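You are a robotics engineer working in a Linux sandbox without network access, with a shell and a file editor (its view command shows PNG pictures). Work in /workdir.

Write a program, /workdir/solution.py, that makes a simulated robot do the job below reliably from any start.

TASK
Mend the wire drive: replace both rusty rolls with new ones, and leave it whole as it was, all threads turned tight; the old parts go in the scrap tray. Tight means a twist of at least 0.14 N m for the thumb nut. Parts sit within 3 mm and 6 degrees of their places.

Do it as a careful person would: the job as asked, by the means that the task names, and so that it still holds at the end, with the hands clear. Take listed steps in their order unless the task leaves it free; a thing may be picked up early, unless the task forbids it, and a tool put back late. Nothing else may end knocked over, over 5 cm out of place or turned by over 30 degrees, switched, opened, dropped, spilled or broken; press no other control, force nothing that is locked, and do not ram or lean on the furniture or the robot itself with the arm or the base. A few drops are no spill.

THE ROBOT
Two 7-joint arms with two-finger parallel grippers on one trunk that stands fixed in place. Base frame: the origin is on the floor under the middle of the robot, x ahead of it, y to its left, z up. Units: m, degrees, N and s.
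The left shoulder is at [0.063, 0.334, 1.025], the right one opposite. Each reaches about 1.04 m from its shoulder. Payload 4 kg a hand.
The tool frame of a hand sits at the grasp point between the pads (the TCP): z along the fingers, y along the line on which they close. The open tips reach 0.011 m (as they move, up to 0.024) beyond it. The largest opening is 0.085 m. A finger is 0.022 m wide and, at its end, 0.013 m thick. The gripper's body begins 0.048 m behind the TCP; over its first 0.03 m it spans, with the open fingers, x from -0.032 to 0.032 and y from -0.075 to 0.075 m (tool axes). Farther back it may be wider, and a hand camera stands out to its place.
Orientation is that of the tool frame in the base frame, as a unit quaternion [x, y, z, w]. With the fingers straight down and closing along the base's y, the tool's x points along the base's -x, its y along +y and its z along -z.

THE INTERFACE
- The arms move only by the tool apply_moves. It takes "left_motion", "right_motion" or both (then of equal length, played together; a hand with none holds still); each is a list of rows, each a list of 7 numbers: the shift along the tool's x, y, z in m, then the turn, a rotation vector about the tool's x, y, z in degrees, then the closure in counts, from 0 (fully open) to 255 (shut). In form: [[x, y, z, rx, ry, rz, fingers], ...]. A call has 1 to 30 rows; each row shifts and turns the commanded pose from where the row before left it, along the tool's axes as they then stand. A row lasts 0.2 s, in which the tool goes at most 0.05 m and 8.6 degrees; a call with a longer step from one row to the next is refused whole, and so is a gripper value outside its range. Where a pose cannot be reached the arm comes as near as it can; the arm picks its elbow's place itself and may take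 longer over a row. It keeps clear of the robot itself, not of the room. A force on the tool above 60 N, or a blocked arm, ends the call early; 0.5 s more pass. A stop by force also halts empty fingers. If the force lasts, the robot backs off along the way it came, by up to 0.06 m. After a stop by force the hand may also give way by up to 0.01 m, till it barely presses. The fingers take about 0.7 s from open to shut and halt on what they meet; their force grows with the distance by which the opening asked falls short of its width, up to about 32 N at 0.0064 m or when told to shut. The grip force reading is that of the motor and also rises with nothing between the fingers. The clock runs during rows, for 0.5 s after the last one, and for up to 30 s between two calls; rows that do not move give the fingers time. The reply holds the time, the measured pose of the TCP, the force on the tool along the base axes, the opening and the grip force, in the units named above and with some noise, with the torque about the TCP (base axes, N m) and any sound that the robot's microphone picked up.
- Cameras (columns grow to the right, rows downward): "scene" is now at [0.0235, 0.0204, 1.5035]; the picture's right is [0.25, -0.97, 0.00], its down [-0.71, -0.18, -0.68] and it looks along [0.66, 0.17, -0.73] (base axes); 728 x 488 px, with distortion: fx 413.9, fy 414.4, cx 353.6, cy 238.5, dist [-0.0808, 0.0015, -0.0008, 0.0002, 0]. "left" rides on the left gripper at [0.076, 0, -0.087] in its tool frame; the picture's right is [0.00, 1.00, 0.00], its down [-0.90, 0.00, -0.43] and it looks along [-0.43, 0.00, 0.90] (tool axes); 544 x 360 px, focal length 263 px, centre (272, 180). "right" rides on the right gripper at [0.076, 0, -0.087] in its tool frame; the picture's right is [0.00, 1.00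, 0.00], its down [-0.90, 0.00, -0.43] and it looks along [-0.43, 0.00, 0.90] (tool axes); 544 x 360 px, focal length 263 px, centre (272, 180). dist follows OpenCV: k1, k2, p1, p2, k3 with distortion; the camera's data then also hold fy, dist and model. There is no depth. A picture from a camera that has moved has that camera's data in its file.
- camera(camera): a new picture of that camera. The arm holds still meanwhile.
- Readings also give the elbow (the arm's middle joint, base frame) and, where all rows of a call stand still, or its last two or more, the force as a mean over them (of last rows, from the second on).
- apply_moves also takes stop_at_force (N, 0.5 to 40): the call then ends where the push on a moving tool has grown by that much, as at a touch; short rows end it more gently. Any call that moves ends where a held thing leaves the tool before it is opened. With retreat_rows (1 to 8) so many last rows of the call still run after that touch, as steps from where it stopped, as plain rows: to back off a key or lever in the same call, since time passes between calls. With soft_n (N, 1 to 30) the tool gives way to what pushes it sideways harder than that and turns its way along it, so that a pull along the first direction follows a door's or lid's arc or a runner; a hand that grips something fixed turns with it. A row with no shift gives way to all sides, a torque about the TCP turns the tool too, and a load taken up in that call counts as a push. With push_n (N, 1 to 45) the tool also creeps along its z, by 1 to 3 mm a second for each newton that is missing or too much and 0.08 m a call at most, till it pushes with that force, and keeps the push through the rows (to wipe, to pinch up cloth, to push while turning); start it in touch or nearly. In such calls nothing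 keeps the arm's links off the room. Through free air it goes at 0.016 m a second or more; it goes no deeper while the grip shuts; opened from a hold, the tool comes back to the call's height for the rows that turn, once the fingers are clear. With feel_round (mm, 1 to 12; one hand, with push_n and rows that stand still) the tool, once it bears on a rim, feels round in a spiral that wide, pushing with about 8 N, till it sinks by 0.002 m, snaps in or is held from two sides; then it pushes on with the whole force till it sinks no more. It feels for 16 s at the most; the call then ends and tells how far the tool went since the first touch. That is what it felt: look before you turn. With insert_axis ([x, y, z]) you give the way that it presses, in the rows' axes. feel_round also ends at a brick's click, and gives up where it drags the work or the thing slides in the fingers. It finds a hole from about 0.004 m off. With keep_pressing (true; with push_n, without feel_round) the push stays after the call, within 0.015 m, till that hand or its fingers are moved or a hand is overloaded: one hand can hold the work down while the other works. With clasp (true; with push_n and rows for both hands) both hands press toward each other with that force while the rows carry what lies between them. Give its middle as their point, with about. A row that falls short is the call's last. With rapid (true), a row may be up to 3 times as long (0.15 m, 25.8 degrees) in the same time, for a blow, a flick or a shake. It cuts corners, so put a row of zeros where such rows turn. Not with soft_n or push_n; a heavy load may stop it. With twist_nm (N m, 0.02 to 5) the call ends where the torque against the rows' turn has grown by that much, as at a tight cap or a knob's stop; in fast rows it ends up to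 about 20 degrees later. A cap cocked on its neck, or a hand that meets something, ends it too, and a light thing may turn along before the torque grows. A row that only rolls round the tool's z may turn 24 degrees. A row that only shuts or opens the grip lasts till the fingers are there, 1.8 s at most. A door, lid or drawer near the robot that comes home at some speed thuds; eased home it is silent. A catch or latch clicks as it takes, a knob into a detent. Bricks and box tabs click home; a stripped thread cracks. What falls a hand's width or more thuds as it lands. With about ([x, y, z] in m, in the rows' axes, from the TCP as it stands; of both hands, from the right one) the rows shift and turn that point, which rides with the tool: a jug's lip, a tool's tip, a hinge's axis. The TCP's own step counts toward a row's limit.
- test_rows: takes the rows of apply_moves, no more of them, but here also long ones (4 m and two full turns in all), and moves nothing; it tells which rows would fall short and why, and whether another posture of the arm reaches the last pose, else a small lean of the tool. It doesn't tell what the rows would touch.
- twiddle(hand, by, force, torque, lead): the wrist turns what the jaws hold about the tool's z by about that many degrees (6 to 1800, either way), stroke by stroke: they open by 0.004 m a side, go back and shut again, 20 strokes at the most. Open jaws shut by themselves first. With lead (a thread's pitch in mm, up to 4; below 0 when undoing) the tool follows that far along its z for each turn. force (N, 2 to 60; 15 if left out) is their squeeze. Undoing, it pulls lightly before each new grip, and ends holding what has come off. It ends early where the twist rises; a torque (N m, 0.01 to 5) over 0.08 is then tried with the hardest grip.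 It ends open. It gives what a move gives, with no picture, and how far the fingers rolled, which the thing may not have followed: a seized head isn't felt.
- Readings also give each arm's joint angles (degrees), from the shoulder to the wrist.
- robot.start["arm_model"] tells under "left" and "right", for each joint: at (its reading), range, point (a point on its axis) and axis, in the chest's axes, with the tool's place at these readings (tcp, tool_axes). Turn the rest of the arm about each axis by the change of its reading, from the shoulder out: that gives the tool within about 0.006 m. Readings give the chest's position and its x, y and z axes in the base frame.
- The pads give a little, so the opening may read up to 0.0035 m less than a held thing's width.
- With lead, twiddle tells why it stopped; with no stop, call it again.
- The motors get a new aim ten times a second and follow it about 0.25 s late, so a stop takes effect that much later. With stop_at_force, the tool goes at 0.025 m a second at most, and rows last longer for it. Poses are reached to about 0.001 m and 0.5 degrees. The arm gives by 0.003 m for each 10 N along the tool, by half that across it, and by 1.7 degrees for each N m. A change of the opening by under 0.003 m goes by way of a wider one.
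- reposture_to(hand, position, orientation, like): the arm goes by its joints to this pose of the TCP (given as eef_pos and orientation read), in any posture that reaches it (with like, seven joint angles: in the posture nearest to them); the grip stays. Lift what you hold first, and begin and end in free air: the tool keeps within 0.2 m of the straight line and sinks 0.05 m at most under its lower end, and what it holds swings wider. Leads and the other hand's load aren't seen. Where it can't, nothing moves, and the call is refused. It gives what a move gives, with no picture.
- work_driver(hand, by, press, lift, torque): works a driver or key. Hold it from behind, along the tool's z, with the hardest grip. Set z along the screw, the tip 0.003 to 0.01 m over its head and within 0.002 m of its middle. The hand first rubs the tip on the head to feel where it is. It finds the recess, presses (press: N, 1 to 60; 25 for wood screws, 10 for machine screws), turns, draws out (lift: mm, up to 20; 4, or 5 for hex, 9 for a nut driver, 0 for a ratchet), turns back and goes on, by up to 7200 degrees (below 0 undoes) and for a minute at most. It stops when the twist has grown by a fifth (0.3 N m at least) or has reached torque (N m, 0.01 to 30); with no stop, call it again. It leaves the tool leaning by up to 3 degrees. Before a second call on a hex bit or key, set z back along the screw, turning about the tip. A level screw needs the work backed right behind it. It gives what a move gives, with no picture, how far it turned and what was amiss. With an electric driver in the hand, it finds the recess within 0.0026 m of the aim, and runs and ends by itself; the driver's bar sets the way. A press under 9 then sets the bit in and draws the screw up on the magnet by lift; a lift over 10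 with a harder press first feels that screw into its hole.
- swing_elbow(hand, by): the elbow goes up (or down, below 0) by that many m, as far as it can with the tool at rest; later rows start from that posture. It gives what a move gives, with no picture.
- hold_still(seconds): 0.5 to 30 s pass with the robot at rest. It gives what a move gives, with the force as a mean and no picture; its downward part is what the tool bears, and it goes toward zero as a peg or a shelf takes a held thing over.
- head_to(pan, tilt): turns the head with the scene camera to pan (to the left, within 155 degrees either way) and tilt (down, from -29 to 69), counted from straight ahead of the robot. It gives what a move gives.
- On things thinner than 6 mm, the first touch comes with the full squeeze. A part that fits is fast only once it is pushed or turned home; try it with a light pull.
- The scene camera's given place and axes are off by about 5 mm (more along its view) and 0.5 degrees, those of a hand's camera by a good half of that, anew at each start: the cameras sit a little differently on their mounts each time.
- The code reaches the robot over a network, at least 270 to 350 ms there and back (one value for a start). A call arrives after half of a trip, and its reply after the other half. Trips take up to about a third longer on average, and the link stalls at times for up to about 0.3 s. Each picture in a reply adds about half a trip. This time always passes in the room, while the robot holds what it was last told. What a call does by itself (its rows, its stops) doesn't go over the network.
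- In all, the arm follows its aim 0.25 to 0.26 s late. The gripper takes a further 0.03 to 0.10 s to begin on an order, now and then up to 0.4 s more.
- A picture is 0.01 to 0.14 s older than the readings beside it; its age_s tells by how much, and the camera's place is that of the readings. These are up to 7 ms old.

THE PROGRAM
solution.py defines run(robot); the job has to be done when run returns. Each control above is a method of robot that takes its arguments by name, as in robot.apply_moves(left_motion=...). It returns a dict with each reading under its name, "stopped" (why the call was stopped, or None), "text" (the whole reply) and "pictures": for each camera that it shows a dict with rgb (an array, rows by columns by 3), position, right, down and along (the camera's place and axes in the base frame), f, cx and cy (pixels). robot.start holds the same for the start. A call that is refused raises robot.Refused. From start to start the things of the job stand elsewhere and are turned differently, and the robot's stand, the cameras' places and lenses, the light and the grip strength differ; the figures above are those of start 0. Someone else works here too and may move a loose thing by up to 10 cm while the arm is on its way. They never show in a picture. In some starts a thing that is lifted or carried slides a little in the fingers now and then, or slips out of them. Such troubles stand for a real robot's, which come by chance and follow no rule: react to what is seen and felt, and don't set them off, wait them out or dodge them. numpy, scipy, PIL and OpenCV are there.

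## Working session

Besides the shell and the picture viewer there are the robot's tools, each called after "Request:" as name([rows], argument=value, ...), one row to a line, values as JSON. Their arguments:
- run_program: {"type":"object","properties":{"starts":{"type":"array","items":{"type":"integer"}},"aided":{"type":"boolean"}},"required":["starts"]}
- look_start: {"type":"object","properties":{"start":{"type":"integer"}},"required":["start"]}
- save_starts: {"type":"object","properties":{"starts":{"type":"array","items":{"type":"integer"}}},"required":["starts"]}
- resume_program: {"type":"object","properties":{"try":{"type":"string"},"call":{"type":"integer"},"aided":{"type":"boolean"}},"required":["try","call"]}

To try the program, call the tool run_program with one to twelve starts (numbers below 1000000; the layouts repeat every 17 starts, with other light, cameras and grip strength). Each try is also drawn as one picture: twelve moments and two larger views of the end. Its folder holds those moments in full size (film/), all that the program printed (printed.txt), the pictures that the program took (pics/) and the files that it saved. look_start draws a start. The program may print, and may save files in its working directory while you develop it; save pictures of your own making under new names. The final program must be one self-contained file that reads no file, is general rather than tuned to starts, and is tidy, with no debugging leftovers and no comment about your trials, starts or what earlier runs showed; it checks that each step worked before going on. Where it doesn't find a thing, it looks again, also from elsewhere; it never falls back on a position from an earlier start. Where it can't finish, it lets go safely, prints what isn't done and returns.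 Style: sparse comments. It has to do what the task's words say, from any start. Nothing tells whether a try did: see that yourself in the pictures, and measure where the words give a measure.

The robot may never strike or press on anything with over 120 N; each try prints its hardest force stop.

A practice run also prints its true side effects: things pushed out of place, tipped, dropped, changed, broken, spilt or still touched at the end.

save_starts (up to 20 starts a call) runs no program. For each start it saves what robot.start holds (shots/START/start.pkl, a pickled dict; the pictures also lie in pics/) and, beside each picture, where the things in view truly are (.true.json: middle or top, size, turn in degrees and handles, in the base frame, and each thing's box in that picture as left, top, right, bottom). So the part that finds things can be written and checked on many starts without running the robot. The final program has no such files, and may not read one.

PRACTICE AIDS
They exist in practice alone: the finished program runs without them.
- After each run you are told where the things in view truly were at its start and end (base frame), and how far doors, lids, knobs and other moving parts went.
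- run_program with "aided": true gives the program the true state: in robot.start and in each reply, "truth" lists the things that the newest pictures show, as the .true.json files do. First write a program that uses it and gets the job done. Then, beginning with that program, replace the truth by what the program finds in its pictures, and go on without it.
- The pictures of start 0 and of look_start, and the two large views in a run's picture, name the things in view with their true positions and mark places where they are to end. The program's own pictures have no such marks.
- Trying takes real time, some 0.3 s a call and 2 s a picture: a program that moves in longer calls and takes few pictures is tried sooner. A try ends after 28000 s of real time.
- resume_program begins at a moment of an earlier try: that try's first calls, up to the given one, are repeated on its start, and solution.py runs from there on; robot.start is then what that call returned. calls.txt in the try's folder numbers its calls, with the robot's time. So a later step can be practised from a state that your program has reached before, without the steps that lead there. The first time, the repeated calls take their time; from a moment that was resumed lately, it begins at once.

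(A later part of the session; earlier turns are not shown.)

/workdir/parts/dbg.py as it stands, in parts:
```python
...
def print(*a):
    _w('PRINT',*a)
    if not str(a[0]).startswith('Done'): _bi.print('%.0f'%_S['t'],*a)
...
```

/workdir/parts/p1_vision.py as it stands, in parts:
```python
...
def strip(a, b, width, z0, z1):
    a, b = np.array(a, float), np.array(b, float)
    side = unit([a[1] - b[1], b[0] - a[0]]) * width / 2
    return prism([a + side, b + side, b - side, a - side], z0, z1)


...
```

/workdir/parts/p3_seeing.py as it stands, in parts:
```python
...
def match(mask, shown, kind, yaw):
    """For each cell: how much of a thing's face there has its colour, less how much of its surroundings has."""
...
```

View /workdir/runs/012_start0/film.png

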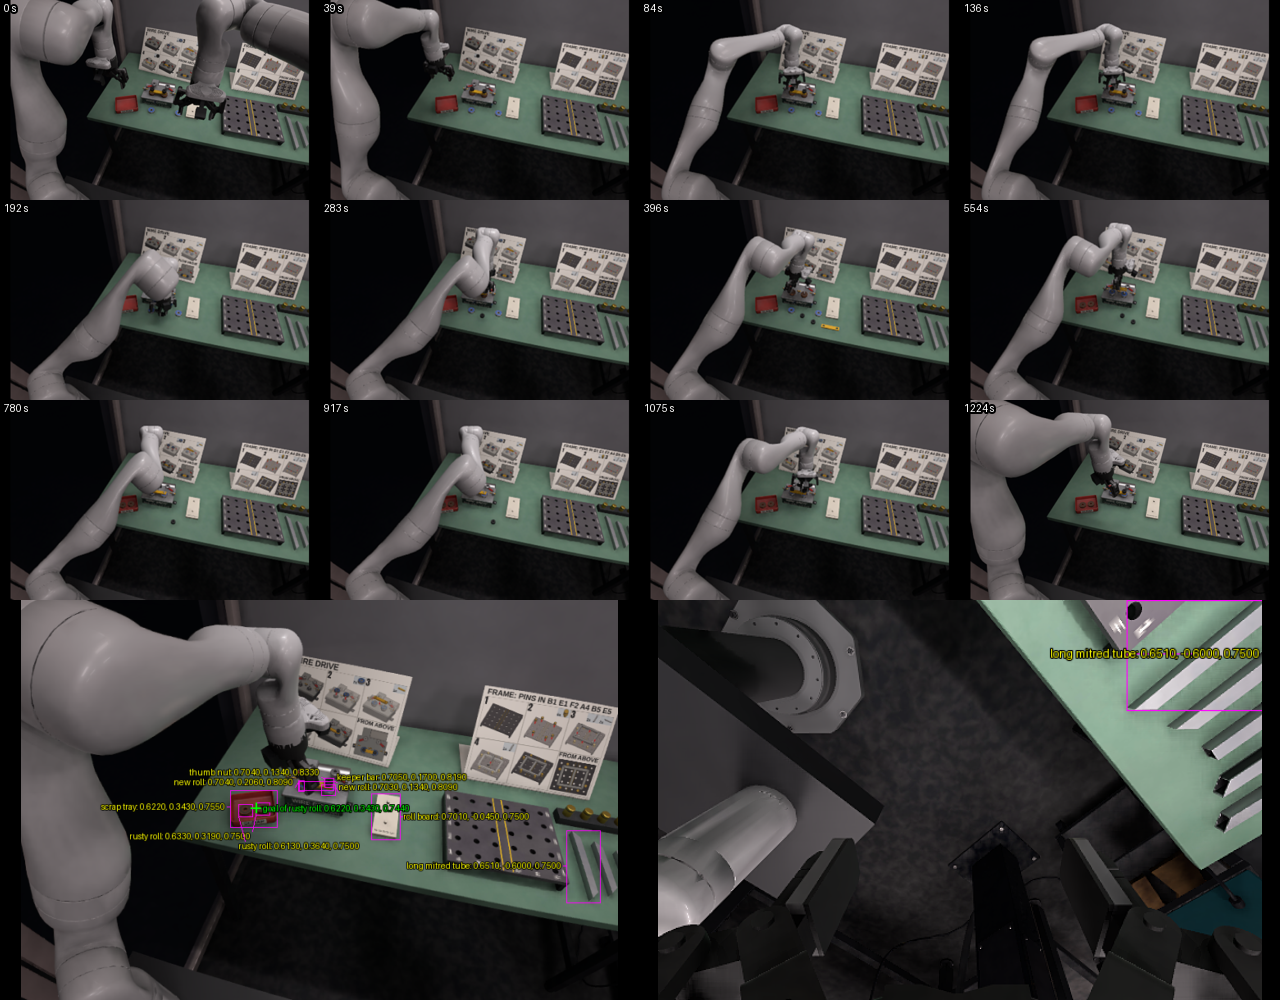

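```bash
cd /workdir && cat > lg.py <<'E'
import sys,re
# usage: lg.py run t0 t1 [flags]  e: examine lines, p: truth in pics, j: joints
run,t0,t1=sys.argv[1],float(sys.argv[2]),float(sys.argv[3]); fl=sys.argv[4] if len(sys.argv)>4 else ''
for l in open(f'/workdir/runs/{run}/log.txt'):
    try: t=float(l[:7])
    except: print(l.rstrip()); continue
    if not t0<=t<=t1 or 'keys' in l or '> load' in l: continue
    if 'examine' in l and 'e' not in fl: continue
    l=l.rstrip()
    if 'PIC' in l:
        l=re.sub(r' [lr] \[.*PIC',' PIC',l)
        if 'p' not in fl: l=l[:l.index('PIC')+3]
    if 'j' not in fl: l=re.sub(r' j3 \S+ j4 \S+','',l); l=re.sub(r' eY\S+','',l)
    l=re.sub(r'STOP stopped in row (\d+) \(\w+ hand\): the (\w+).*',r'STOP r\1 \2',l)
    l=re.sub(r'(plan_release  \w+) .* arr',r'\1',l); l=l.replace('<<run_path>.Bench object at 0x','').replace("'stop_at_force'",'saf').replace(', ',',').replace('rz-0 ','').replace('rz0 ','').replace('  ',' ').replace("'",'')
    if 'm' in fl and re.match(r'\s*[\d.]+ \d+ ',l) and 'STOP' not in l: continue
    print(l.strip()[:210])
E
python3 lg.py 012_start0 340 775
```

```text
340.7 130 l [-0.8,-35.5,135.1] ln0.3 j7 -131 w25.2 F [0.7,-0.2,-0.3] Tz -0.02 1r g255 {saf: 7}
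340.7 131 PIC
340.7  > regard thumb nut [-0.8 0. 20.2] askew 0.4 s0.64 True true [-0.7 -0.4 21.9] tilt 0
340.7  > plan_release left -> <[-135.3,-117.6,29.7] tilt180>
345.6 132 l [-134.4,-117.1,79.8] ln0.2 j7 -33 w25.2 F [-0.4,0.4,0.1] Tz 0.04 15r rz103 g255
345.6 133 PIC
345.6  > regard thumb nut [-1.1 -0. 19.5] askew 0.9 s0.90 True true [-1.1 -0.1 21.6] tilt 0
348.8 134 l [-134.9,-117.9,41.9] ln0.2 j7 -31 w25.2 F [0.9,-0.8,-1.2] Tz 0.0 2r g255 {saf: 4}
350.5 135 l [-136.4,-117.8,29.4] ln0.2 j7 -31 w25.2 F [-0.7,0.1,0.0] Tz 0.01 1r g255 {saf: 3} STOP r1 force
351.7 136 l [-136.3,-117.6,28.2] ln0.2 j7 -31 w34.5 F [0.4,0.0,0.5] Tz 0.01 1r g153
353.0 137 l [-135.0,-118.3,78.6] ln0.2 j7 -33 w34.5 F [0.0,0.2,-1.4] Tz -0.01 2r g153
353.0 138 PIC
353.0  > settled thumb nut <[-136.8,-117.9,9.8] tilt4> [v138] -> <[-137.4,-118.2,9.0] tilt0>
353.0 PRINT Done: take the right thumb nut off.
354.7 139 l [-135.1,-118.1,85.9] ln0.2 j7 -33 w34.5 F [0.0,-0.1,1.1] Tz 0.01 1r g153
357.2 140 l [-47.0,5.0,163.0] ln11.5 j7 7 w85.5 F [-0.1,0.8,-0.3] Tz 0.0 8r rz30 g1
357.2 141 PIC
357.2  > guesses keeper bar v141 -> [<[0.2,-0.3,80.7] tilt2> <[0.2,-0.3,80.7] tilt2> <[-0.3,-0.3,80.9] tilt6> <[0.2,-38.9,82.7] tilt3>]
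357.2  > settled keeper bar <[0.2,-0.3,80.7] tilt2> [v141] -> <[0.0,0.0,79.0] tilt0>
357.2  > confirm keeper bar <[0.2,-0.3,80.7] tilt2> v141 -> [left [v141]]
357.2  > plan_grasp left keeper bar [v141] -> <[-0.0,-0.0,100.0] tilt180>
363.5 142 l [-2.1,-0.7,150.7] ln0.3 j7 82 w31.3 F [-0.4,-0.1,0.3] Tz -0.02 14r rz90 g162
363.5 143 PIC
363.5  > settled keeper bar <[0.1,-0.2,80.5] tilt1> [v141 v143] -> <[0.0,0.0,79.0] tilt0>
366.2 144 l [0.2,-0.2,121.3] ln0.1 j7 82 w31.3 F [0.0,-0.1,0.0] Tz 0.0 1r g162 {saf: 5}
367.9 145 l [0.2,-0.0,101.2] ln0.3 j7 83 w31.3 F [0.4,-0.6,-0.3] Tz 0.0 1r g162 {saf: 4}
369.4 146 l [0.2,-0.0,101.8] ln0.2 j7 83 w20.0 F [-0.3,0.0,1.6] Tz 0.01 1r g255
371.1 147 l [1.0,-0.8,124.4] ln0.1 j7 83 w20.0 F [0.1,-0.4,-1.2] Tz 0.01 1r g255 {saf: 7}
371.1 148 PIC
371.1  > regard keeper bar [ 0.1 0. 22.8] askew 0.0 s0.73 True true [ 0.5 0.6 24.2] tilt 0
371.1  > plan_release left -> <[-146.0,-213.9,27.3] tilt180>
375.6 149 l [-146.4,-213.7,78.7] ln0.3 j7 63 w20.0 F [0.6,0.1,0.0] Tz 0.01 13r g255
375.6 150 PIC
375.6  > regard keeper bar [-0.8 0. 22.8] askew 0.9 s0.83 True true [-0.2 -0.2 23.5] tilt 0
378.7 151 l [-145.0,-213.1,40.2] ln0.4 j7 63 w20.0 F [-0.1,0.4,0.7] Tz -0.01 2r g255 {saf: 4}
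380.4 152 l [-145.5,-213.5,27.0] ln0.1 j7 63 w20.0 F [0.6,0.1,-0.3] Tz 0.01 1r g255 {saf: 3} STOP r1 force
381.6 153 l [-145.5,-213.5,27.0] ln0.1 j7 63 w28.8 F [0.3,-0.5,0.3] Tz -0.03 1r g168
382.9 154 l [-145.5,-214.0,75.3] ln0.0 j7 62 w28.8 F [-0.6,-0.1,-0.1] Tz 0.01 2r g168
382.9 155 PIC
382.9  > settled keeper bar <[-146.0,-213.3,4.7] tilt0> [v155] -> <[-146.0,-212.9,4.0] tilt0>
382.9 PRINT Done: take the keeper bar off.
384.7 156 l [-144.8,-212.9,86.8] ln0.1 j7 62 w28.8 F [0.9,1.4,-0.5] Tz -0.01 1r g168
388.4 157 l [-10.6,57.5,175.4] ln0.1 j7 60 w84.8 F [1.2,-0.2,0.3] Tz 0.0 14r rz-30 g1
388.4 158 PIC
388.4  > guesses rusty roll v158 -> [<[0.1,36.0,69.0] tilt1> <[0.1,36.0,69.1] tilt1> <[0.1,36.0,69.1] tilt1>]
388.4  > settled rusty roll <[0.1,36.0,69.0] tilt1> [v158] -> <[-0.0,36.0,69.0] tilt0>
388.4  > confirm rusty roll <[0.1,36.0,69.0] tilt1> v158 -> [left [v158]]
388.4  > plan_grasp left rusty roll [v158] -> <[-0.4,34.7,86.4] tilt170>
392.4 159 l [-3.6,34.9,136.2] ln10.3 j7 94 w50.9 F [0.1,0.0,0.4] Tz 0.0 8r rz45 g102
392.4 160 PIC
392.4  > settled rusty roll <[-0.0,36.0,69.2] tilt1> [v158 v160] -> <[-0.0,36.0,69.0] tilt0>
395.0 161 l [-1.1,34.7,108.1] ln9.8 j7 94 w50.9 F [-0.4,0.5,-1.2] Tz -0.01 1r g102 {saf: 5}
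396.1 162 l [0.5,35.8,109.2] ln10.2 j7 94 w50.9 F [-0.8,0.2,0.5] Tz -0.02 1r g102 {saf: 6}
397.1 163 l [-0.1,34.0,108.0] ln9.8 j7 94 w50.9 F [0.6,0.3,-0.3] Tz 0.0 1r g102 {saf: 6}
398.2 164 l [-0.5,35.3,108.4] ln9.8 j7 94 w50.9 F [-0.6,0.1,-0.2] Tz 0.03 1r g102 {saf: 6}
399.2 165 l [-0.0,34.6,109.7] ln10.3 j7 94 w50.9 F [0.0,-0.6,-0.5] Tz 0.02 1r g102 {saf: 6}
401.0 166 l [-0.6,34.8,84.8] ln10.3 j7 94 w50.9 F [-0.5,1.4,-0.6] Tz 0.0 1r g102 {saf: 4}
403.0 167 l [-0.0,34.9,85.7] ln10.2 j7 94 w38.5 F [0.3,0.7,0.1] Tz -0.04 1r g255
405.2 168 l [0.3,34.9,122.1] ln10.2 j7 94 w38.5 F [0.3,-0.4,-0.6] Tz -0.02 2r g255 {saf: 7}
405.2 169 PIC
405.2  > regard rusty roll [ 1.5 0. 17.2] askew 10.8 s0.68 True true [ 2.4 0.1 17.8] tilt 0
405.2  > plan_release left -> <[-72.9,150.6,31.4] tilt180>
409.2 170 l [-73.4,149.1,81.4] ln0.2 j7 61 w38.5 F [-1.0,-0.6,-1.0] Tz 0.0 10r rz-60 g255
409.2 171 PIC
409.2  > regard rusty roll [ 1. -0. 17.] askew 10.6 s0.60 True true [ 2.2 -0. 17.2] tilt 10
409.2  > fit scrap <[-82.0,172.4,0.0] tilt0> Fit(<[-82.4,173.9,0.0] tilt0> s0.78 v0.73) [0.6215 0.3443 0.7408] mount
412.7 172 l [-72.0,151.5,42.2] ln0.1 j7 62 w38.5 F [-0.2,0.0,-0.7] Tz 0.0 2r g255 {saf: 4}
414.5 173 l [-71.8,151.3,29.5] ln0.2 j7 62 w38.5 F [-0.3,0.5,-0.2] Tz -0.01 1r g255 {saf: 3} STOP r1 force
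415.7 174 l [-71.9,151.4,29.4] ln0.4 j7 62 w47.0 F [-0.9,0.0,-0.3] Tz 0.05 1r g113
417.0 175 l [-72.4,149.9,79.4] ln0.3 j7 60 w47.0 F [0.2,-0.1,0.1] Tz 0.0 2r g113
417.0 176 PIC
417.0  > rolls_in_tray v176 -> [<[-71.3,149.0,11.1] tilt0>]
417.0 PRINT Done: put the left rusty roll in the scrap tray.
421.2 177 l [-13.9,-12.5,176.5] ln0.5 j7 52 w85.4 F [0.4,-0.4,0.1] Tz 0.0 10r rz15 g1
421.2 178 PIC
421.2  > guesses rusty roll v178 -> [<[0.0,-36.1,68.8] tilt0> <[-0.0,-36.1,68.8] tilt0> <[-0.0,-36.1,68.8] tilt0>]
421.2  > settled rusty roll <[0.0,-36.1,68.8] tilt1> [v178] -> <[-0.0,-36.0,69.0] tilt0>
421.2  > confirm rusty roll <[0.0,-36.1,68.8] tilt0> v178 -> [left [v178]]
421.2  > plan_grasp left rusty roll [v178] -> <[-0.4,-34.7,86.4] tilt170>
424.8 179 l [0.6,-33.2,135.1] ln10.3 j7 72 w51.1 F [-0.3,-0.2,-0.3] Tz 0.01 5r rz15 g102
424.8 180 PIC
424.8  > settled rusty roll <[-0.0,-36.1,69.7] tilt1> [v178 v180] -> <[-0.0,-36.0,69.0] tilt0>
427.4 181 l [-0.8,-36.5,108.5] ln10.2 j7 73 w51.1 F [1.1,-0.3,-0.4] Tz 0.02 1r g102 {saf: 5}
428.4 182 l [0.3,-34.5,108.1] ln9.7 j7 73 w51.1 F [-0.2,0.1,-0.6] Tz 0.0 1r g102 {saf: 6}
429.5 183 l [-1.0,-34.5,108.4] ln10.1 j7 73 w51.1 F [-0.5,0.6,0.5] Tz 0.02 1r g102 {saf: 6}
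430.6 184 l [0.1,-35.6,107.3] ln10.0 j7 73 w51.1 F [-0.1,0.8,-0.4] Tz 0.03 1r g102 {saf: 6}
431.6 185 l [-0.1,-34.0,108.5] ln10.0 j7 73 w51.1 F [-0.6,-1.2,0.3] Tz -0.03 1r g102 {saf: 6}
432.7 186 l [0.1,-35.0,108.9] ln10.0 j7 73 w51.1 F [-0.1,0.3,0.0] Tz 0.02 1r g102 {saf: 6}
434.4 187 l [-0.5,-36.2,85.4] ln10.1 j7 74 w51.1 F [1.0,-0.1,0.1] Tz 0.01 1r g102 {saf: 4}
436.2 188 l [-0.2,-36.0,85.8] ln10.0 j7 73 w39.0 F [-0.4,0.6,0.9] Tz 0.0 1r g255
438.4 189 l [-0.5,-35.4,121.9] ln10.0 j7 72 w39.0 F [0.1,-0.2,-1.0] Tz 0.02 2r g255 {saf: 7}
438.4 190 PIC
438.4  > regard rusty roll [-2.7 0. 16. ] askew 9.6 s0.69 True true [-2.2 0.2 17.6] tilt 0
438.4  > plan_release left -> <[-90.2,193.3,29.8] tilt180>
444.2 191 l [-90.2,195.1,79.7] ln0.4 j7 66 w39.0 F [-0.9,0.2,-0.5] Tz 0.04 13r rz-30 g255
444.2 192 PIC
444.2  > regard rusty roll [-3.1 -0. 16.1] askew 9.5 s0.74 True true [-2.2 0.3 17.5] tilt 10
444.2  > fit scrap <[-82.0,172.4,0.0] tilt0> Fit(<[-82.0,172.7,0.0] tilt0> s0.91 v0.66) [0.6218 0.3431 0.7408] mount
447.3 193 l [-89.8,192.4,41.3] ln0.3 j7 66 w39.0 F [0.4,-0.7,-1.1] Tz 0.04 2r g255 {saf: 4}
449.0 194 l [-89.0,192.4,29.5] ln0.3 j7 66 w39.0 F [0.8,-0.5,0.4] Tz 0.03 1r g255 {saf: 3} STOP r1 force
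450.2 195 l [-88.6,191.8,28.2] ln0.3 j7 66 w48.0 F [0.1,0.0,-0.4] Tz 0.04 1r g111
451.5 196 l [-89.3,192.9,79.4] ln0.2 j7 65 w48.0 F [0.1,0.1,-0.8] Tz 0.02 2r g111
451.5 197 PIC
451.5  > rolls_in_tray v197 -> [<[-71.0,148.8,11.0] tilt1> <[-91.1,193.7,10.5] tilt0>]
451.5 PRINT Done: put the right rusty roll in the scrap tray.
457.0 198 l [-107.1,-109.7,105.4] ln11.9 j7 33 w85.2 F [0.5,-0.6,-0.6] Tz 0.05 15r rz-5 g1
457.0 199 PIC
457.0  > guesses new roll v199 -> [<[-67.8,-136.3,3.0] tilt2> <[-67.8,-136.3,3.0] tilt2>]
457.0  > settled new roll <[-67.8,-136.3,3.0] tilt2> [v199] -> <[-67.7,-136.2,2.8] tilt0>
457.0  > confirm new roll <[-67.8,-136.3,3.0] tilt2> v199 -> [left [v199]]
457.0  > plan_grasp left new roll [v199] -> <[-67.7,-136.2,23.2] tilt180>
462.2 200 l [-67.5,-136.3,70.9] ln0.0 j7 -51 w51.2 F [1.4,-0.6,-0.9] Tz -0.02 13r rz-85 g102
462.2 201 PIC
462.2  > settled new roll <[-67.3,-136.9,6.9] tilt1> [v199 v201] -> <[-67.6,-137.1,6.0] tilt0>
464.7 202 l [-66.9,-136.4,48.4] ln0.0 j7 -51 w51.2 F [-0.1,0.5,0.8] Tz 0.02 1r g102 {saf: 5}
465.7 203 l [-67.7,-137.8,48.5] ln0.0 j7 -51 w51.2 F [-0.1,0.7,0.2] Tz -0.04 1r g102 {saf: 6}
466.8 204 l [-67.8,-136.6,48.6] ln0.0 j7 -51 w51.2 F [0.5,0.1,0.0] Tz -0.01 1r g102 {saf: 6}
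468.6 205 l [-67.5,-137.3,25.8] ln0.0 j7 -51 w51.2 F [-0.7,-0.3,-0.5] Tz -0.01 1r g102 {saf: 4}
470.3 206 l [-67.2,-137.0,26.0] ln0.1 j7 -51 w39.7 F [0.0,1.0,-0.8] Tz 0.02 1r g255
472.4 207 l [-67.6,-136.8,58.0] ln0.1 j7 -52 w39.7 F [-0.3,0.0,-1.4] Tz 0.0 1r g255 {saf: 7}
472.4 208 PIC
472.4  > regard new roll [ 0.1 -0. 19.9] askew 0.2 s0.87 True true [ 0.5 -0.1 21.8] tilt 0
477.9 209 l [0.2,36.2,132.3] ln0.3 j7 87 w39.7 F [0.1,0.1,0.0] Tz 0.0 20r rz135 g255
477.9 210 PIC
477.9  > regard new roll [ 0.2 0. 19.3] askew 0.5 s0.69 True true [ 0.5 -0.3 21.1] tilt 0
479.9 211 l [-0.6,35.9,122.6] ln0.2 j7 88 w39.7 F [0.2,-0.2,-2.1] Tz -0.02 1r g255 {saf: 4}
481.1 212 l [0.5,36.4,120.7] ln0.2 j7 88 w39.7 F [0.2,0.0,-1.0] Tz 0.01 1r g255 {saf: 6}
482.1 213 l [0.5,36.4,121.6] ln0.5 j7 88 w39.7 F [-0.8,0.6,-0.4] Tz 0.01 1r g255 {saf: 6}
483.3 214 l [0.6,36.1,121.3] ln0.3 j7 87 w39.7 F [-0.2,0.0,-0.5] Tz -0.03 1r g255 {saf: 6}
484.5 215 l [-0.5,36.0,122.1] ln0.3 j7 87 w39.7 F [-0.4,-0.2,-1.1] Tz 0.01 1r g255 {saf: 6}
485.6 216 l [-0.5,36.0,121.9] ln0.3 j7 87 w39.7 F [-0.8,-0.9,-1.5] Tz 0.0 1r g255 {saf: 6}
488.3 217 l [0.4,35.6,89.2] ln0.2 j7 88 w39.7 F [0.6,0.6,0.9] Tz -0.01 2r g255 {saf: 5} STOP r2 force
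489.5 218 l [0.4,35.6,89.1] ln0.1 j7 88 w48.8 F [-0.4,1.5,0.0] Tz 0.0 1r g109
492.4 219 l [-0.5,35.4,138.1] ln0.2 j7 87 w48.8 F [-0.9,0.1,-0.4] Tz 0.02 2r g109 {saf: 7}
492.4 220 PIC
492.4  > fit is_seated <[-0.0,36.0,69.0] tilt0> Fit(<[-0.1,35.8,70.4] tilt1> s0.83 v1.00) [0.7036 0.2061 0.8112] mount
492.4  > is_seated new roll 0.036 [v220] -> True
492.4 PRINT Done: fit the left new roll.
496.2 221 l [-123.9,42.7,106.8] ln11.9 j7 53 w84.6 F [0.0,-0.1,0.0] Tz 0.02 9r rz-50 g1
496.2 222 PIC
496.2  > guesses new roll v222 -> [<[-84.7,19.5,4.5] tilt1> <[-84.7,19.5,4.5] tilt1>]
496.2  > settled new roll <[-84.7,19.5,4.5] tilt1> [v222] -> <[-84.8,19.4,6.0] tilt0>
496.2  > confirm new roll <[-84.7,19.5,4.5] tilt1> v222 -> [left [v222]]
496.2  > plan_grasp left new roll [v222] -> <[-84.8,19.4,27.3] tilt180>
500.5 223 l [-84.8,18.9,76.4] ln0.2 j7 -3 w50.7 F [0.5,0.6,-0.2] Tz -0.02 10r rz-55 g102
500.5 224 PIC
500.5  > settled new roll <[-84.7,19.1,6.8] tilt1> [v222 v224] -> <[-84.9,19.0,6.1] tilt0>
503.1 225 l [-86.7,20.2,49.3] ln0.2 j7 -2 w50.7 F [0.9,-1.4,-1.0] Tz 0.01 1r g102 {saf: 5}
504.1 226 l [-84.5,18.9,49.1] ln0.3 j7 -3 w50.7 F [0.2,-0.1,-0.4] Tz 0.03 1r g102 {saf: 6}
505.9 227 l [-83.7,18.6,27.3] ln0.3 j7 -2 w50.7 F [1.1,-0.3,0.1] Tz 0.01 1r g102 {saf: 4}
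507.3 228 l [-83.6,18.6,27.5] ln0.3 j7 -2 w39.5 F [-0.5,0.2,-0.3] Tz 0.02 1r g255
509.4 229 l [-84.0,18.2,58.2] ln0.3 j7 -3 w39.5 F [-0.3,-0.3,-0.8] Tz 0.02 1r g255 {saf: 7}
509.4 230 PIC
509.4  > regard new roll [-0.7 -0. 21.6] askew 0.3 s0.82 True true [-0.5 -0.4 23. ] tilt 0
514.3 231 l [0.4,-35.5,135.9] ln0.3 j7 81 w39.5 F [-0.5,-0.6,-0.4] Tz -0.01 17r rz105 g255
514.3 232 PIC
514.3  > regard new roll [-0.2 0. 19.9] askew 0.2 s0.68 True true [-0.3 -0.1 21.7] tilt 1
516.2 233 l [-0.0,-37.1,122.7] ln0.3 j7 82 w39.5 F [0.3,-0.3,-1.3] Tz 0.01 1r g255 {saf: 4}
518.8 234 l [-0.0,-36.7,90.7] ln0.4 j7 82 w39.5 F [0.0,1.3,-0.3] Tz -0.04 2r g255 {saf: 5} STOP r2 force
520.0 235 l [-1.1,-37.4,90.7] ln0.4 j7 82 w48.7 F [-1.7,-1.1,0.5] Tz 0.02 1r g110
522.9 236 l [-1.8,-36.6,141.3] ln0.3 j7 81 w48.7 F [-0.5,-0.1,0.0] Tz 0.01 2r g110 {saf: 7}
522.9 237 PIC
522.9  > fit is_seated <[-0.0,-36.0,69.0] tilt0> Fit(<[-0.3,-36.1,70.4] tilt1> s0.82 v1.00) [0.7032 0.1342 0.8112] mount
522.9  > is_seated new roll -0.036 [v237] -> True
522.9 PRINT Done: fit the right new roll.
527.2 238 l [-174.3,-178.1,102.8] ln12.2 j7 47 w84.8 F [-0.5,1.1,-0.4] Tz 0.0 12r rz-30 g1
527.2 239 PIC
527.2  > guesses keeper bar v239 -> [<[-145.8,-212.8,7.4] tilt8> <[-145.8,-212.8,7.4] tilt8> <[-146.3,-266.1,9.2] tilt2> <[-145.9,-163.4,5.5] tilt6>]
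532.8 240 l [-163.9,-199.1,113.9] ln12.5 j7 -22 w84.8 F [1.0,-0.2,-0.4] Tz -0.01 13r rz-80 g1
532.8 241 PIC
532.8  > settled keeper bar <[-146.0,-213.1,4.2] tilt5> [v239 v241] -> <[-146.0,-213.1,4.2] tilt5>
532.8  > confirm keeper bar <[-145.8,-212.8,7.4] tilt8> v239 -> [left [v239 v241]]
532.8  > plan_grasp left keeper bar [v239 v241] -> <[-146.0,-213.1,25.3] tilt180>
538.9 242 l [-145.1,-212.9,76.7] ln0.4 j7 65 w30.9 F [-0.7,-0.7,0.1] Tz 0.01 16r rz109 g162
538.9 243 PIC
538.9  > settled keeper bar <[-146.0,-213.1,4.3] tilt3> [v239 v241 v243] -> <[-145.9,-213.1,4.2] tilt0>
541.7 244 l [-147.6,-213.8,47.0] ln0.4 j7 65 w30.9 F [-0.3,0.2,0.0] Tz 0.0 1r g162 {saf: 5}
542.9 245 l [-144.8,-212.4,47.5] ln0.2 j7 65 w30.9 F [0.2,-0.3,-0.1] Tz -0.02 1r g162 {saf: 6}
543.9 246 l [-145.0,-212.6,47.6] ln0.2 j7 65 w30.9 F [0.0,0.1,0.1] Tz 0.02 1r g162 {saf: 6}
545.0 247 l [-145.9,-212.9,47.6] ln0.2 j7 66 w30.9 F [0.1,0.1,0.2] Tz -0.04 1r g162 {saf: 6}
546.7 248 l [-147.2,-212.8,25.6] ln0.2 j7 67 w30.9 F [0.2,0.2,0.2] Tz 0.0 1r g162 {saf: 4}
548.0 249 l [-146.9,-212.8,26.1] ln0.1 j7 67 w20.0 F [-0.2,0.5,1.7] Tz 0.0 1r g255
550.0 250 l [-146.5,-211.9,55.2] ln0.2 j7 66 w20.0 F [-1.4,0.2,0.4] Tz -0.01 1r g255 {saf: 7}
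550.0 251 PIC
550.0  > regard keeper bar [-0.1 0. 21.4] askew 0.6 s0.82 True true [ 0.6 -0.3 23. ] tilt 0
554.1 252 l [-0.1,-1.3,132.2] ln0.1 j7 84 w20.0 F [0.6,0.2,-0.8] Tz 0.02 13r g255
554.1 253 PIC
554.1  > regard keeper bar [-0.4 0. 21.7] askew 0.5 s0.72 True true [-0.  0.5 23. ] tilt 0
556.0 254 l [-0.3,-0.1,121.7] ln0.1 j7 85 w20.0 F [0.6,-0.3,-0.5] Tz -0.01 1r g255 {saf: 4}
558.3 255 l [0.9,-0.2,101.0] ln0.1 j7 85 w20.0 F [0.2,-0.1,1.1] Tz 0.04 1r g255 {saf: 5} STOP r1 force
559.6 256 l [0.1,-0.5,101.9] ln0.0 j7 85 w28.9 F [0.4,0.1,0.2] Tz 0.0 1r g168
562.4 257 l [-0.4,0.8,152.9] ln0.0 j7 84 w28.9 F [0.4,0.8,0.4] Tz 0.0 2r g168 {saf: 7}
562.4 258 PIC
562.4  > fit is_seated <[0.0,0.0,79.0] tilt0> Fit(<[0.6,-0.1,79.3] tilt0> s0.86 v1.00) [0.7042 0.1702 0.8202] mount
562.4  > is_seated keeper bar 0 [v258] -> True
562.4 PRINT Done: put the keeper bar back.
566.4 259 l [-150.0,-27.6,108.1] ln11.9 j7 46 w84.4 F [-0.6,0.4,0.1] Tz 0.0 9r rz-50 g1
566.4 260 PIC
566.4  > guesses thumb nut v260 -> [<[-110.7,-52.0,16.2] tilt0> <[-13.8,-36.2,67.2] tilt31> <[-224.8,143.8,13.6] tilt25>]
566.4  > settled thumb nut <[-110.7,-52.1,16.6] tilt0> [v260] -> <[-110.8,-52.1,16.6] tilt0>
566.4  > confirm thumb nut <[-110.7,-52.0,16.2] tilt0> v260 -> [left [v260]]
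566.4  > plan_grasp left thumb nut [v260] -> <[-110.8,-52.1,35.6] tilt180>
569.8 261 l [-109.6,-51.9,84.2] ln0.1 j7 56 w37.1 F [0.4,0.4,0.8] Tz -0.04 5r rz20 g144
569.8 262 PIC
569.8  > settled thumb nut <[-110.4,-51.7,9.2] tilt4> [v260 v262] -> <[-110.6,-51.5,9.0] tilt0>
572.7 263 l [-110.7,-51.5,48.9] ln0.0 j7 56 w37.1 F [-1.0,0.1,-0.4] Tz -0.01 1r g144 {saf: 5}
574.4 264 l [-110.5,-50.3,28.6] ln0.1 j7 57 w37.1 F [0.3,0.4,0.6] Tz -0.04 1r g144 {saf: 4}
575.8 265 l [-110.3,-50.5,29.1] ln0.0 j7 57 w25.4 F [0.8,-0.6,0.5] Tz 0.0 1r g255
577.9 266 l [-110.8,-51.3,58.7] ln0.0 j7 56 w25.4 F [0.1,-0.6,-0.3] Tz 0.01 1r g255 {saf: 7}
577.9 267 PIC
577.9  > regard thumb nut [ 0.3 0. 20.1] askew 0.1 s0.67 True true [ 0.3 -0.2 21.5] tilt 1
584.8 268 l [0.8,35.9,138.1] ln0.1 j7 -127 w25.4 F [0.8,-0.8,0.2] Tz 0.0 27r rz-199 g255
584.8 269 PIC
584.8  > regard thumb nut [ 1.2 0. 20.5] askew 0.0 s0.72 True true [ 1.6 -0.3 20.9] tilt 1
586.8 270 l [-0.7,35.4,124.7] ln0.0 j7 -126 w25.4 F [0.6,0.5,0.1] Tz -0.01 1r g255 {saf: 4}
587.8 271 l [0.3,36.2,125.3] ln0.0 j7 -127 w25.4 F [-0.5,-0.4,0.4] Tz 0.0 1r g255 {saf: 6}
589.2 272 l [0.3,36.4,123.6] ln0.0 j7 -127 w25.4 F [0.5,-1.2,1.2] Tz -0.01 1r g255 {saf: 4} STOP r1 force
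597.9 273 l [1.3,36.0,118.1] ln0.3 j7 151 w25.4 F [1.2,-0.3,4.8] Tz 0.01 14r rz300 g255 {push_n: 5,twist_nm: 0.12}
598.9 274 l [1.3,36.0,118.1] ln0.4 j7 151 w25.4 F [1.6,-0.6,3.5] Tz 0.0 1r g255
600.2 275 l [1.3,36.0,118.1] ln0.4 j7 151 w25.4 F [3.4,-2.1,-1.3] Tz 0.0 2r g255
601.4 276 l [1.3,36.0,118.1] ln0.4 j7 151 w25.4 F [3.3,-1.5,-2.2] Tz -0.04 2r g255
601.4  > holds_on left -> False
602.8 277 l [1.3,36.0,118.1] ln0.3 j7 150 w25.4 F [0.3,-0.5,-0.7] Tz -0.01 1r g255 {saf: 7} STOP r1 force
609.7 278 l [-0.1,35.0,119.3] ln0.7 j7 -61 w25.4 F [5.0,-3.4,-17.0] Tz -0.02 30r rz-229 g255
612.6 279 l [-0.2,35.9,137.6] ln0.4 j7 -129 w25.4 F [0.1,-0.7,-0.1] Tz -0.04 10r rz-71 g255
612.6 280 PIC
612.6  > regard thumb nut [ 1.1 0. 21. ] askew 0.1 s0.74 True true [ 0.9 0.4 21.4] tilt 0
614.6 281 l [0.7,35.4,125.2] ln0.3 j7 -130 w25.4 F [0.2,-1.0,-0.2] Tz -0.02 1r g255 {saf: 4}
615.7 282 l [0.7,35.8,125.3] ln0.2 j7 -129 w25.4 F [0.5,0.2,-0.7] Tz 0.0 1r g255 {saf: 6}
616.7 283 l [-0.6,36.0,125.5] ln0.4 j7 -128 w25.4 F [0.6,0.4,0.1] Tz 0.0 1r g255 {saf: 6}
617.8 284 l [0.7,36.8,125.1] ln0.3 j7 -129 w25.4 F [-1.0,-0.4,0.2] Tz -0.03 1r g255 {saf: 6}
618.8 285 l [0.6,35.6,124.7] ln0.3 j7 -129 w25.4 F [0.6,-0.1,-0.3] Tz 0.01 1r g255 {saf: 6}
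619.9 286 l [0.6,36.0,124.4] ln0.4 j7 -129 w25.4 F [0.6,-0.1,-0.5] Tz -0.02 1r g255 {saf: 6}
621.4 287 l [1.2,35.0,119.5] ln0.4 j7 -129 w25.4 F [0.1,0.4,-0.4] Tz -0.02 1r g255 {saf: 4} STOP r1 force
638.8 288 l [1.1,34.9,119.2] ln0.5 j7 -130 w25.4 F [6.0,0.4,3.9] Tz -0.02 3r g255 {push_n: 6,feel_round: 2} the left tool went since the first touch: [-0.0001,-0.0001,-0.0003]
647.5 289 l [1.1,36.1,118.3] ln0.2 j7 145 w25.4 F [3.2,0.9,5.6] Tz 0.01 14r rz300 g255 {push_n: 5,twist_nm: 0.12}
648.6 290 l [1.0,36.1,118.3] ln0.6 j7 145 w25.4 F [4.1,1.2,3.8] Tz -0.02 1r g255
649.8 291 l [1.0,36.0,118.4] ln0.6 j7 145 w25.4 F [6.4,0.9,-1.1] Tz -0.04 2r g255
651.1 292 l [1.0,36.0,118.4] ln0.6 j7 145 w25.4 F [5.9,0.8,-1.6] Tz -0.03 2r g255
651.1  > holds_on left -> False
652.5 293 l [1.0,36.0,118.4] ln0.5 j7 145 w25.4 F [3.4,0.4,-2.0] Tz 0.0 1r g255 {saf: 7} STOP r1 force
659.4 294 l [0.2,34.9,119.5] ln0.6 j7 -65 w25.4 F [13.4,-1.2,-18.2] Tz -0.01 30r rz-229 g255
662.2 295 l [1.0,35.2,120.0] ln0.4 j7 -132 w25.4 F [17.4,-2.4,-20.4] Tz -0.03 10r rz-71 g255
663.7 296 l [-3.2,36.5,155.3] ln0.4 j7 -133 w25.4 F [-0.5,-0.3,-1.2] Tz -0.02 3r g255
665.1 297 l [-0.1,35.9,137.2] ln0.3 j7 -132 w25.4 F [-0.6,0.4,-0.5] Tz 0.03 3r g255
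665.1 298 PIC
665.1  > regard thumb nut [ 0.2 0. 21.4] askew 0.1 s0.75 True true [-0.4 0.1 23. ] tilt 3
667.1 299 l [0.9,35.7,124.6] ln0.3 j7 -133 w25.4 F [0.5,-0.9,0.3] Tz -0.02 1r g255 {saf: 4}
668.2 300 l [-0.3,35.7,125.1] ln0.4 j7 -132 w25.4 F [0.4,0.1,0.6] Tz 0.01 1r g255 {saf: 6}
669.2 301 l [0.9,36.2,125.3] ln0.4 j7 -132 w25.4 F [0.2,0.2,0.0] Tz 0.01 1r g255 {saf: 6}
670.3 302 l [-0.6,35.3,125.2] ln0.3 j7 -132 w25.4 F [0.6,0.4,-0.3] Tz 0.01 1r g255 {saf: 6}
671.3 303 l [0.6,35.9,124.5] ln0.3 j7 -132 w25.4 F [0.6,0.3,0.6] Tz 0.03 1r g255 {saf: 6}
672.7 304 l [0.5,35.6,120.6] ln0.3 j7 -132 w25.4 F [-0.8,0.3,0.3] Tz 0.0 1r g255 {saf: 4} STOP r1 force
690.2 305 l [0.6,35.5,120.3] ln0.3 j7 -133 w25.4 F [-4.8,-0.7,3.3] Tz 0.01 3r g255 {push_n: 6,feel_round: 2} the left tool went since the first touch: [0.0001,-0.0001,-0.0003]
698.9 306 l [0.8,35.6,119.1] ln0.2 j7 142 w25.4 F [-7.3,0.8,5.3] Tz 0.03 14r rz300 g255 {push_n: 5,twist_nm: 0.12}
699.9 307 l [0.8,35.7,119.1] ln0.2 j7 142 w25.4 F [-4.5,1.9,1.8] Tz -0.02 1r g255
701.2 308 l [0.8,35.7,119.1] ln0.0 j7 143 w25.4 F [-2.0,0.0,-2.0] Tz 0.0 2r g255
702.5 309 l [0.8,35.7,119.1] ln0.0 j7 143 w25.4 F [-3.5,1.2,-1.8] Tz -0.02 2r g255
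702.5  > holds_on left -> False
703.8 310 l [0.8,35.7,119.1] ln0.1 j7 143 w25.4 F [-4.8,1.3,-3.4] Tz 0.0 1r g255 {saf: 7} STOP r1 force
710.7 311 l [0.3,35.3,120.3] ln0.8 j7 -69 w25.4 F [-0.3,-2.3,-15.5] Tz 0.01 30r rz-229 g255
713.6 312 l [0.7,35.4,120.7] ln0.6 j7 -135 w25.4 F [2.7,-3.6,-15.1] Tz -0.02 10r rz-71 g255
715.0 313 l [3.9,36.5,158.9] ln1.3 j7 -135 w25.4 F [0.2,0.4,2.1] Tz -0.05 3r g255
716.5 314 l [-2.6,35.6,132.0] ln0.6 j7 -134 w25.4 F [-0.3,-0.1,0.1] Tz 0.02 3r g255
716.5 315 PIC
716.5  > regard thumb nut [ 0.6 0. 21.9] askew 0.1 s0.73 True true [-0.1 0.2 22.8] tilt 2
718.3 316 l [0.6,35.6,126.2] ln0.3 j7 -134 w25.4 F [0.9,0.3,0.4] Tz 0.01 1r g255 {saf: 4}
719.4 317 l [0.3,35.6,124.4] ln0.3 j7 -134 w25.4 F [0.2,-0.4,0.3] Tz -0.01 1r g255 {saf: 6}
720.8 318 l [0.6,35.4,120.9] ln0.2 j7 -134 w25.4 F [0.2,-0.6,1.0] Tz -0.02 1r g255 {saf: 4} STOP r1 force
738.2 319 l [0.8,35.5,120.5] ln0.4 j7 -137 w25.4 F [-7.4,-1.3,6.2] Tz -0.02 3r g255 {push_n: 6,feel_round: 2} the left tool went since the first touch: [0.0002,0.0001,-0.0004]
746.9 320 l [0.9,35.6,119.4] ln0.7 j7 140 w25.4 F [-6.6,-0.5,4.6] Tz -0.03 14r rz300 g255 {push_n: 5,twist_nm: 0.12}
747.9 321 l [0.9,35.6,119.3] ln0.7 j7 140 w25.4 F [-6.7,-0.5,4.3] Tz 0.02 1r g255
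749.2 322 l [1.0,35.6,119.4] ln0.9 j7 140 w25.4 F [-3.7,-1.0,-0.1] Tz 0.05 2r g255
750.5 323 l [1.0,35.6,119.4] ln1.1 j7 140 w25.4 F [-3.7,-1.5,-0.7] Tz 0.04 2r g255
750.5  > holds_on left -> False
751.8 324 l [1.1,35.6,119.4] ln1.1 j7 140 w25.4 F [-0.6,-0.3,-1.8] Tz 0.01 1r g255 {saf: 7} STOP r1 force
751.8 PRINT Trying again: the thumb nut does not take the thread.
751.8  > plan_release left -> <[-110.1,6.3,29.7] tilt180>
754.4 325 l [-33.6,26.1,135.0] ln0.1 j7 112 w0.0 F [-0.2,-0.6,-0.4] Tz 0.01 13r rz-85 g255 STOP r6 held
754.4 PRINT While setting it down,the thumb nut slipped out.
755.7 326 l [-33.5,25.7,135.2] ln0.1 j7 112 w10.0 F [-0.2,-0.2,-0.5] Tz -0.01 1r g228
757.0 327 l [-33.5,26.3,162.9] ln0.1 j7 113 w10.0 F [-0.3,-0.3,-1.1] Tz 0.0 1r g228
761.4 328 l [-34.4,24.8,173.6] ln14.1 j7 -10 w85.1 F [-0.1,0.1,0.7] Tz -0.02 18r rz-132 g1
761.4 329 PIC
761.4  > guesses thumb nut v329 -> [<[0.1,36.0,97.5] tilt4>]
761.4  > settled thumb nut <[0.3,36.0,97.9] tilt3> [v329] -> <[-0.0,35.9,97.7] tilt0>
761.4  > confirm thumb nut <[0.1,36.0,97.5] tilt4> v329 -> [left [v329]]
768.3 330 l [1.6,36.9,141.7] ln0.2 j7 142 w36.5 F [-0.4,-0.2,0.6] Tz 0.01 23r rz160 g144
769.4 331 l [-0.4,35.1,139.3] ln0.2 j7 142 w36.5 F [1.0,0.3,-0.1] Tz -0.03 1r g144 {saf: 6}
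770.5 332 l [-0.0,36.6,139.2] ln0.2 j7 142 w36.5 F [-1.3,-0.9,0.7] Tz 0.0 1r g144 {saf: 6}
772.2 333 l [-0.5,36.2,116.6] ln0.1 j7 142 w36.5 F [-0.5,0.3,0.5] Tz 0.02 1r g144 {saf: 5}
773.2 334 l [-0.5,36.1,117.0] ln0.2 j7 143 w36.5 F [-0.4,-0.8,-0.4] Tz -0.02 1r g144
774.5 335 l [-0.1,35.5,117.0] ln0.3 j7 143 w25.4 F [0.8,-1.3,0.1] Tz 0.01 1r g255
```

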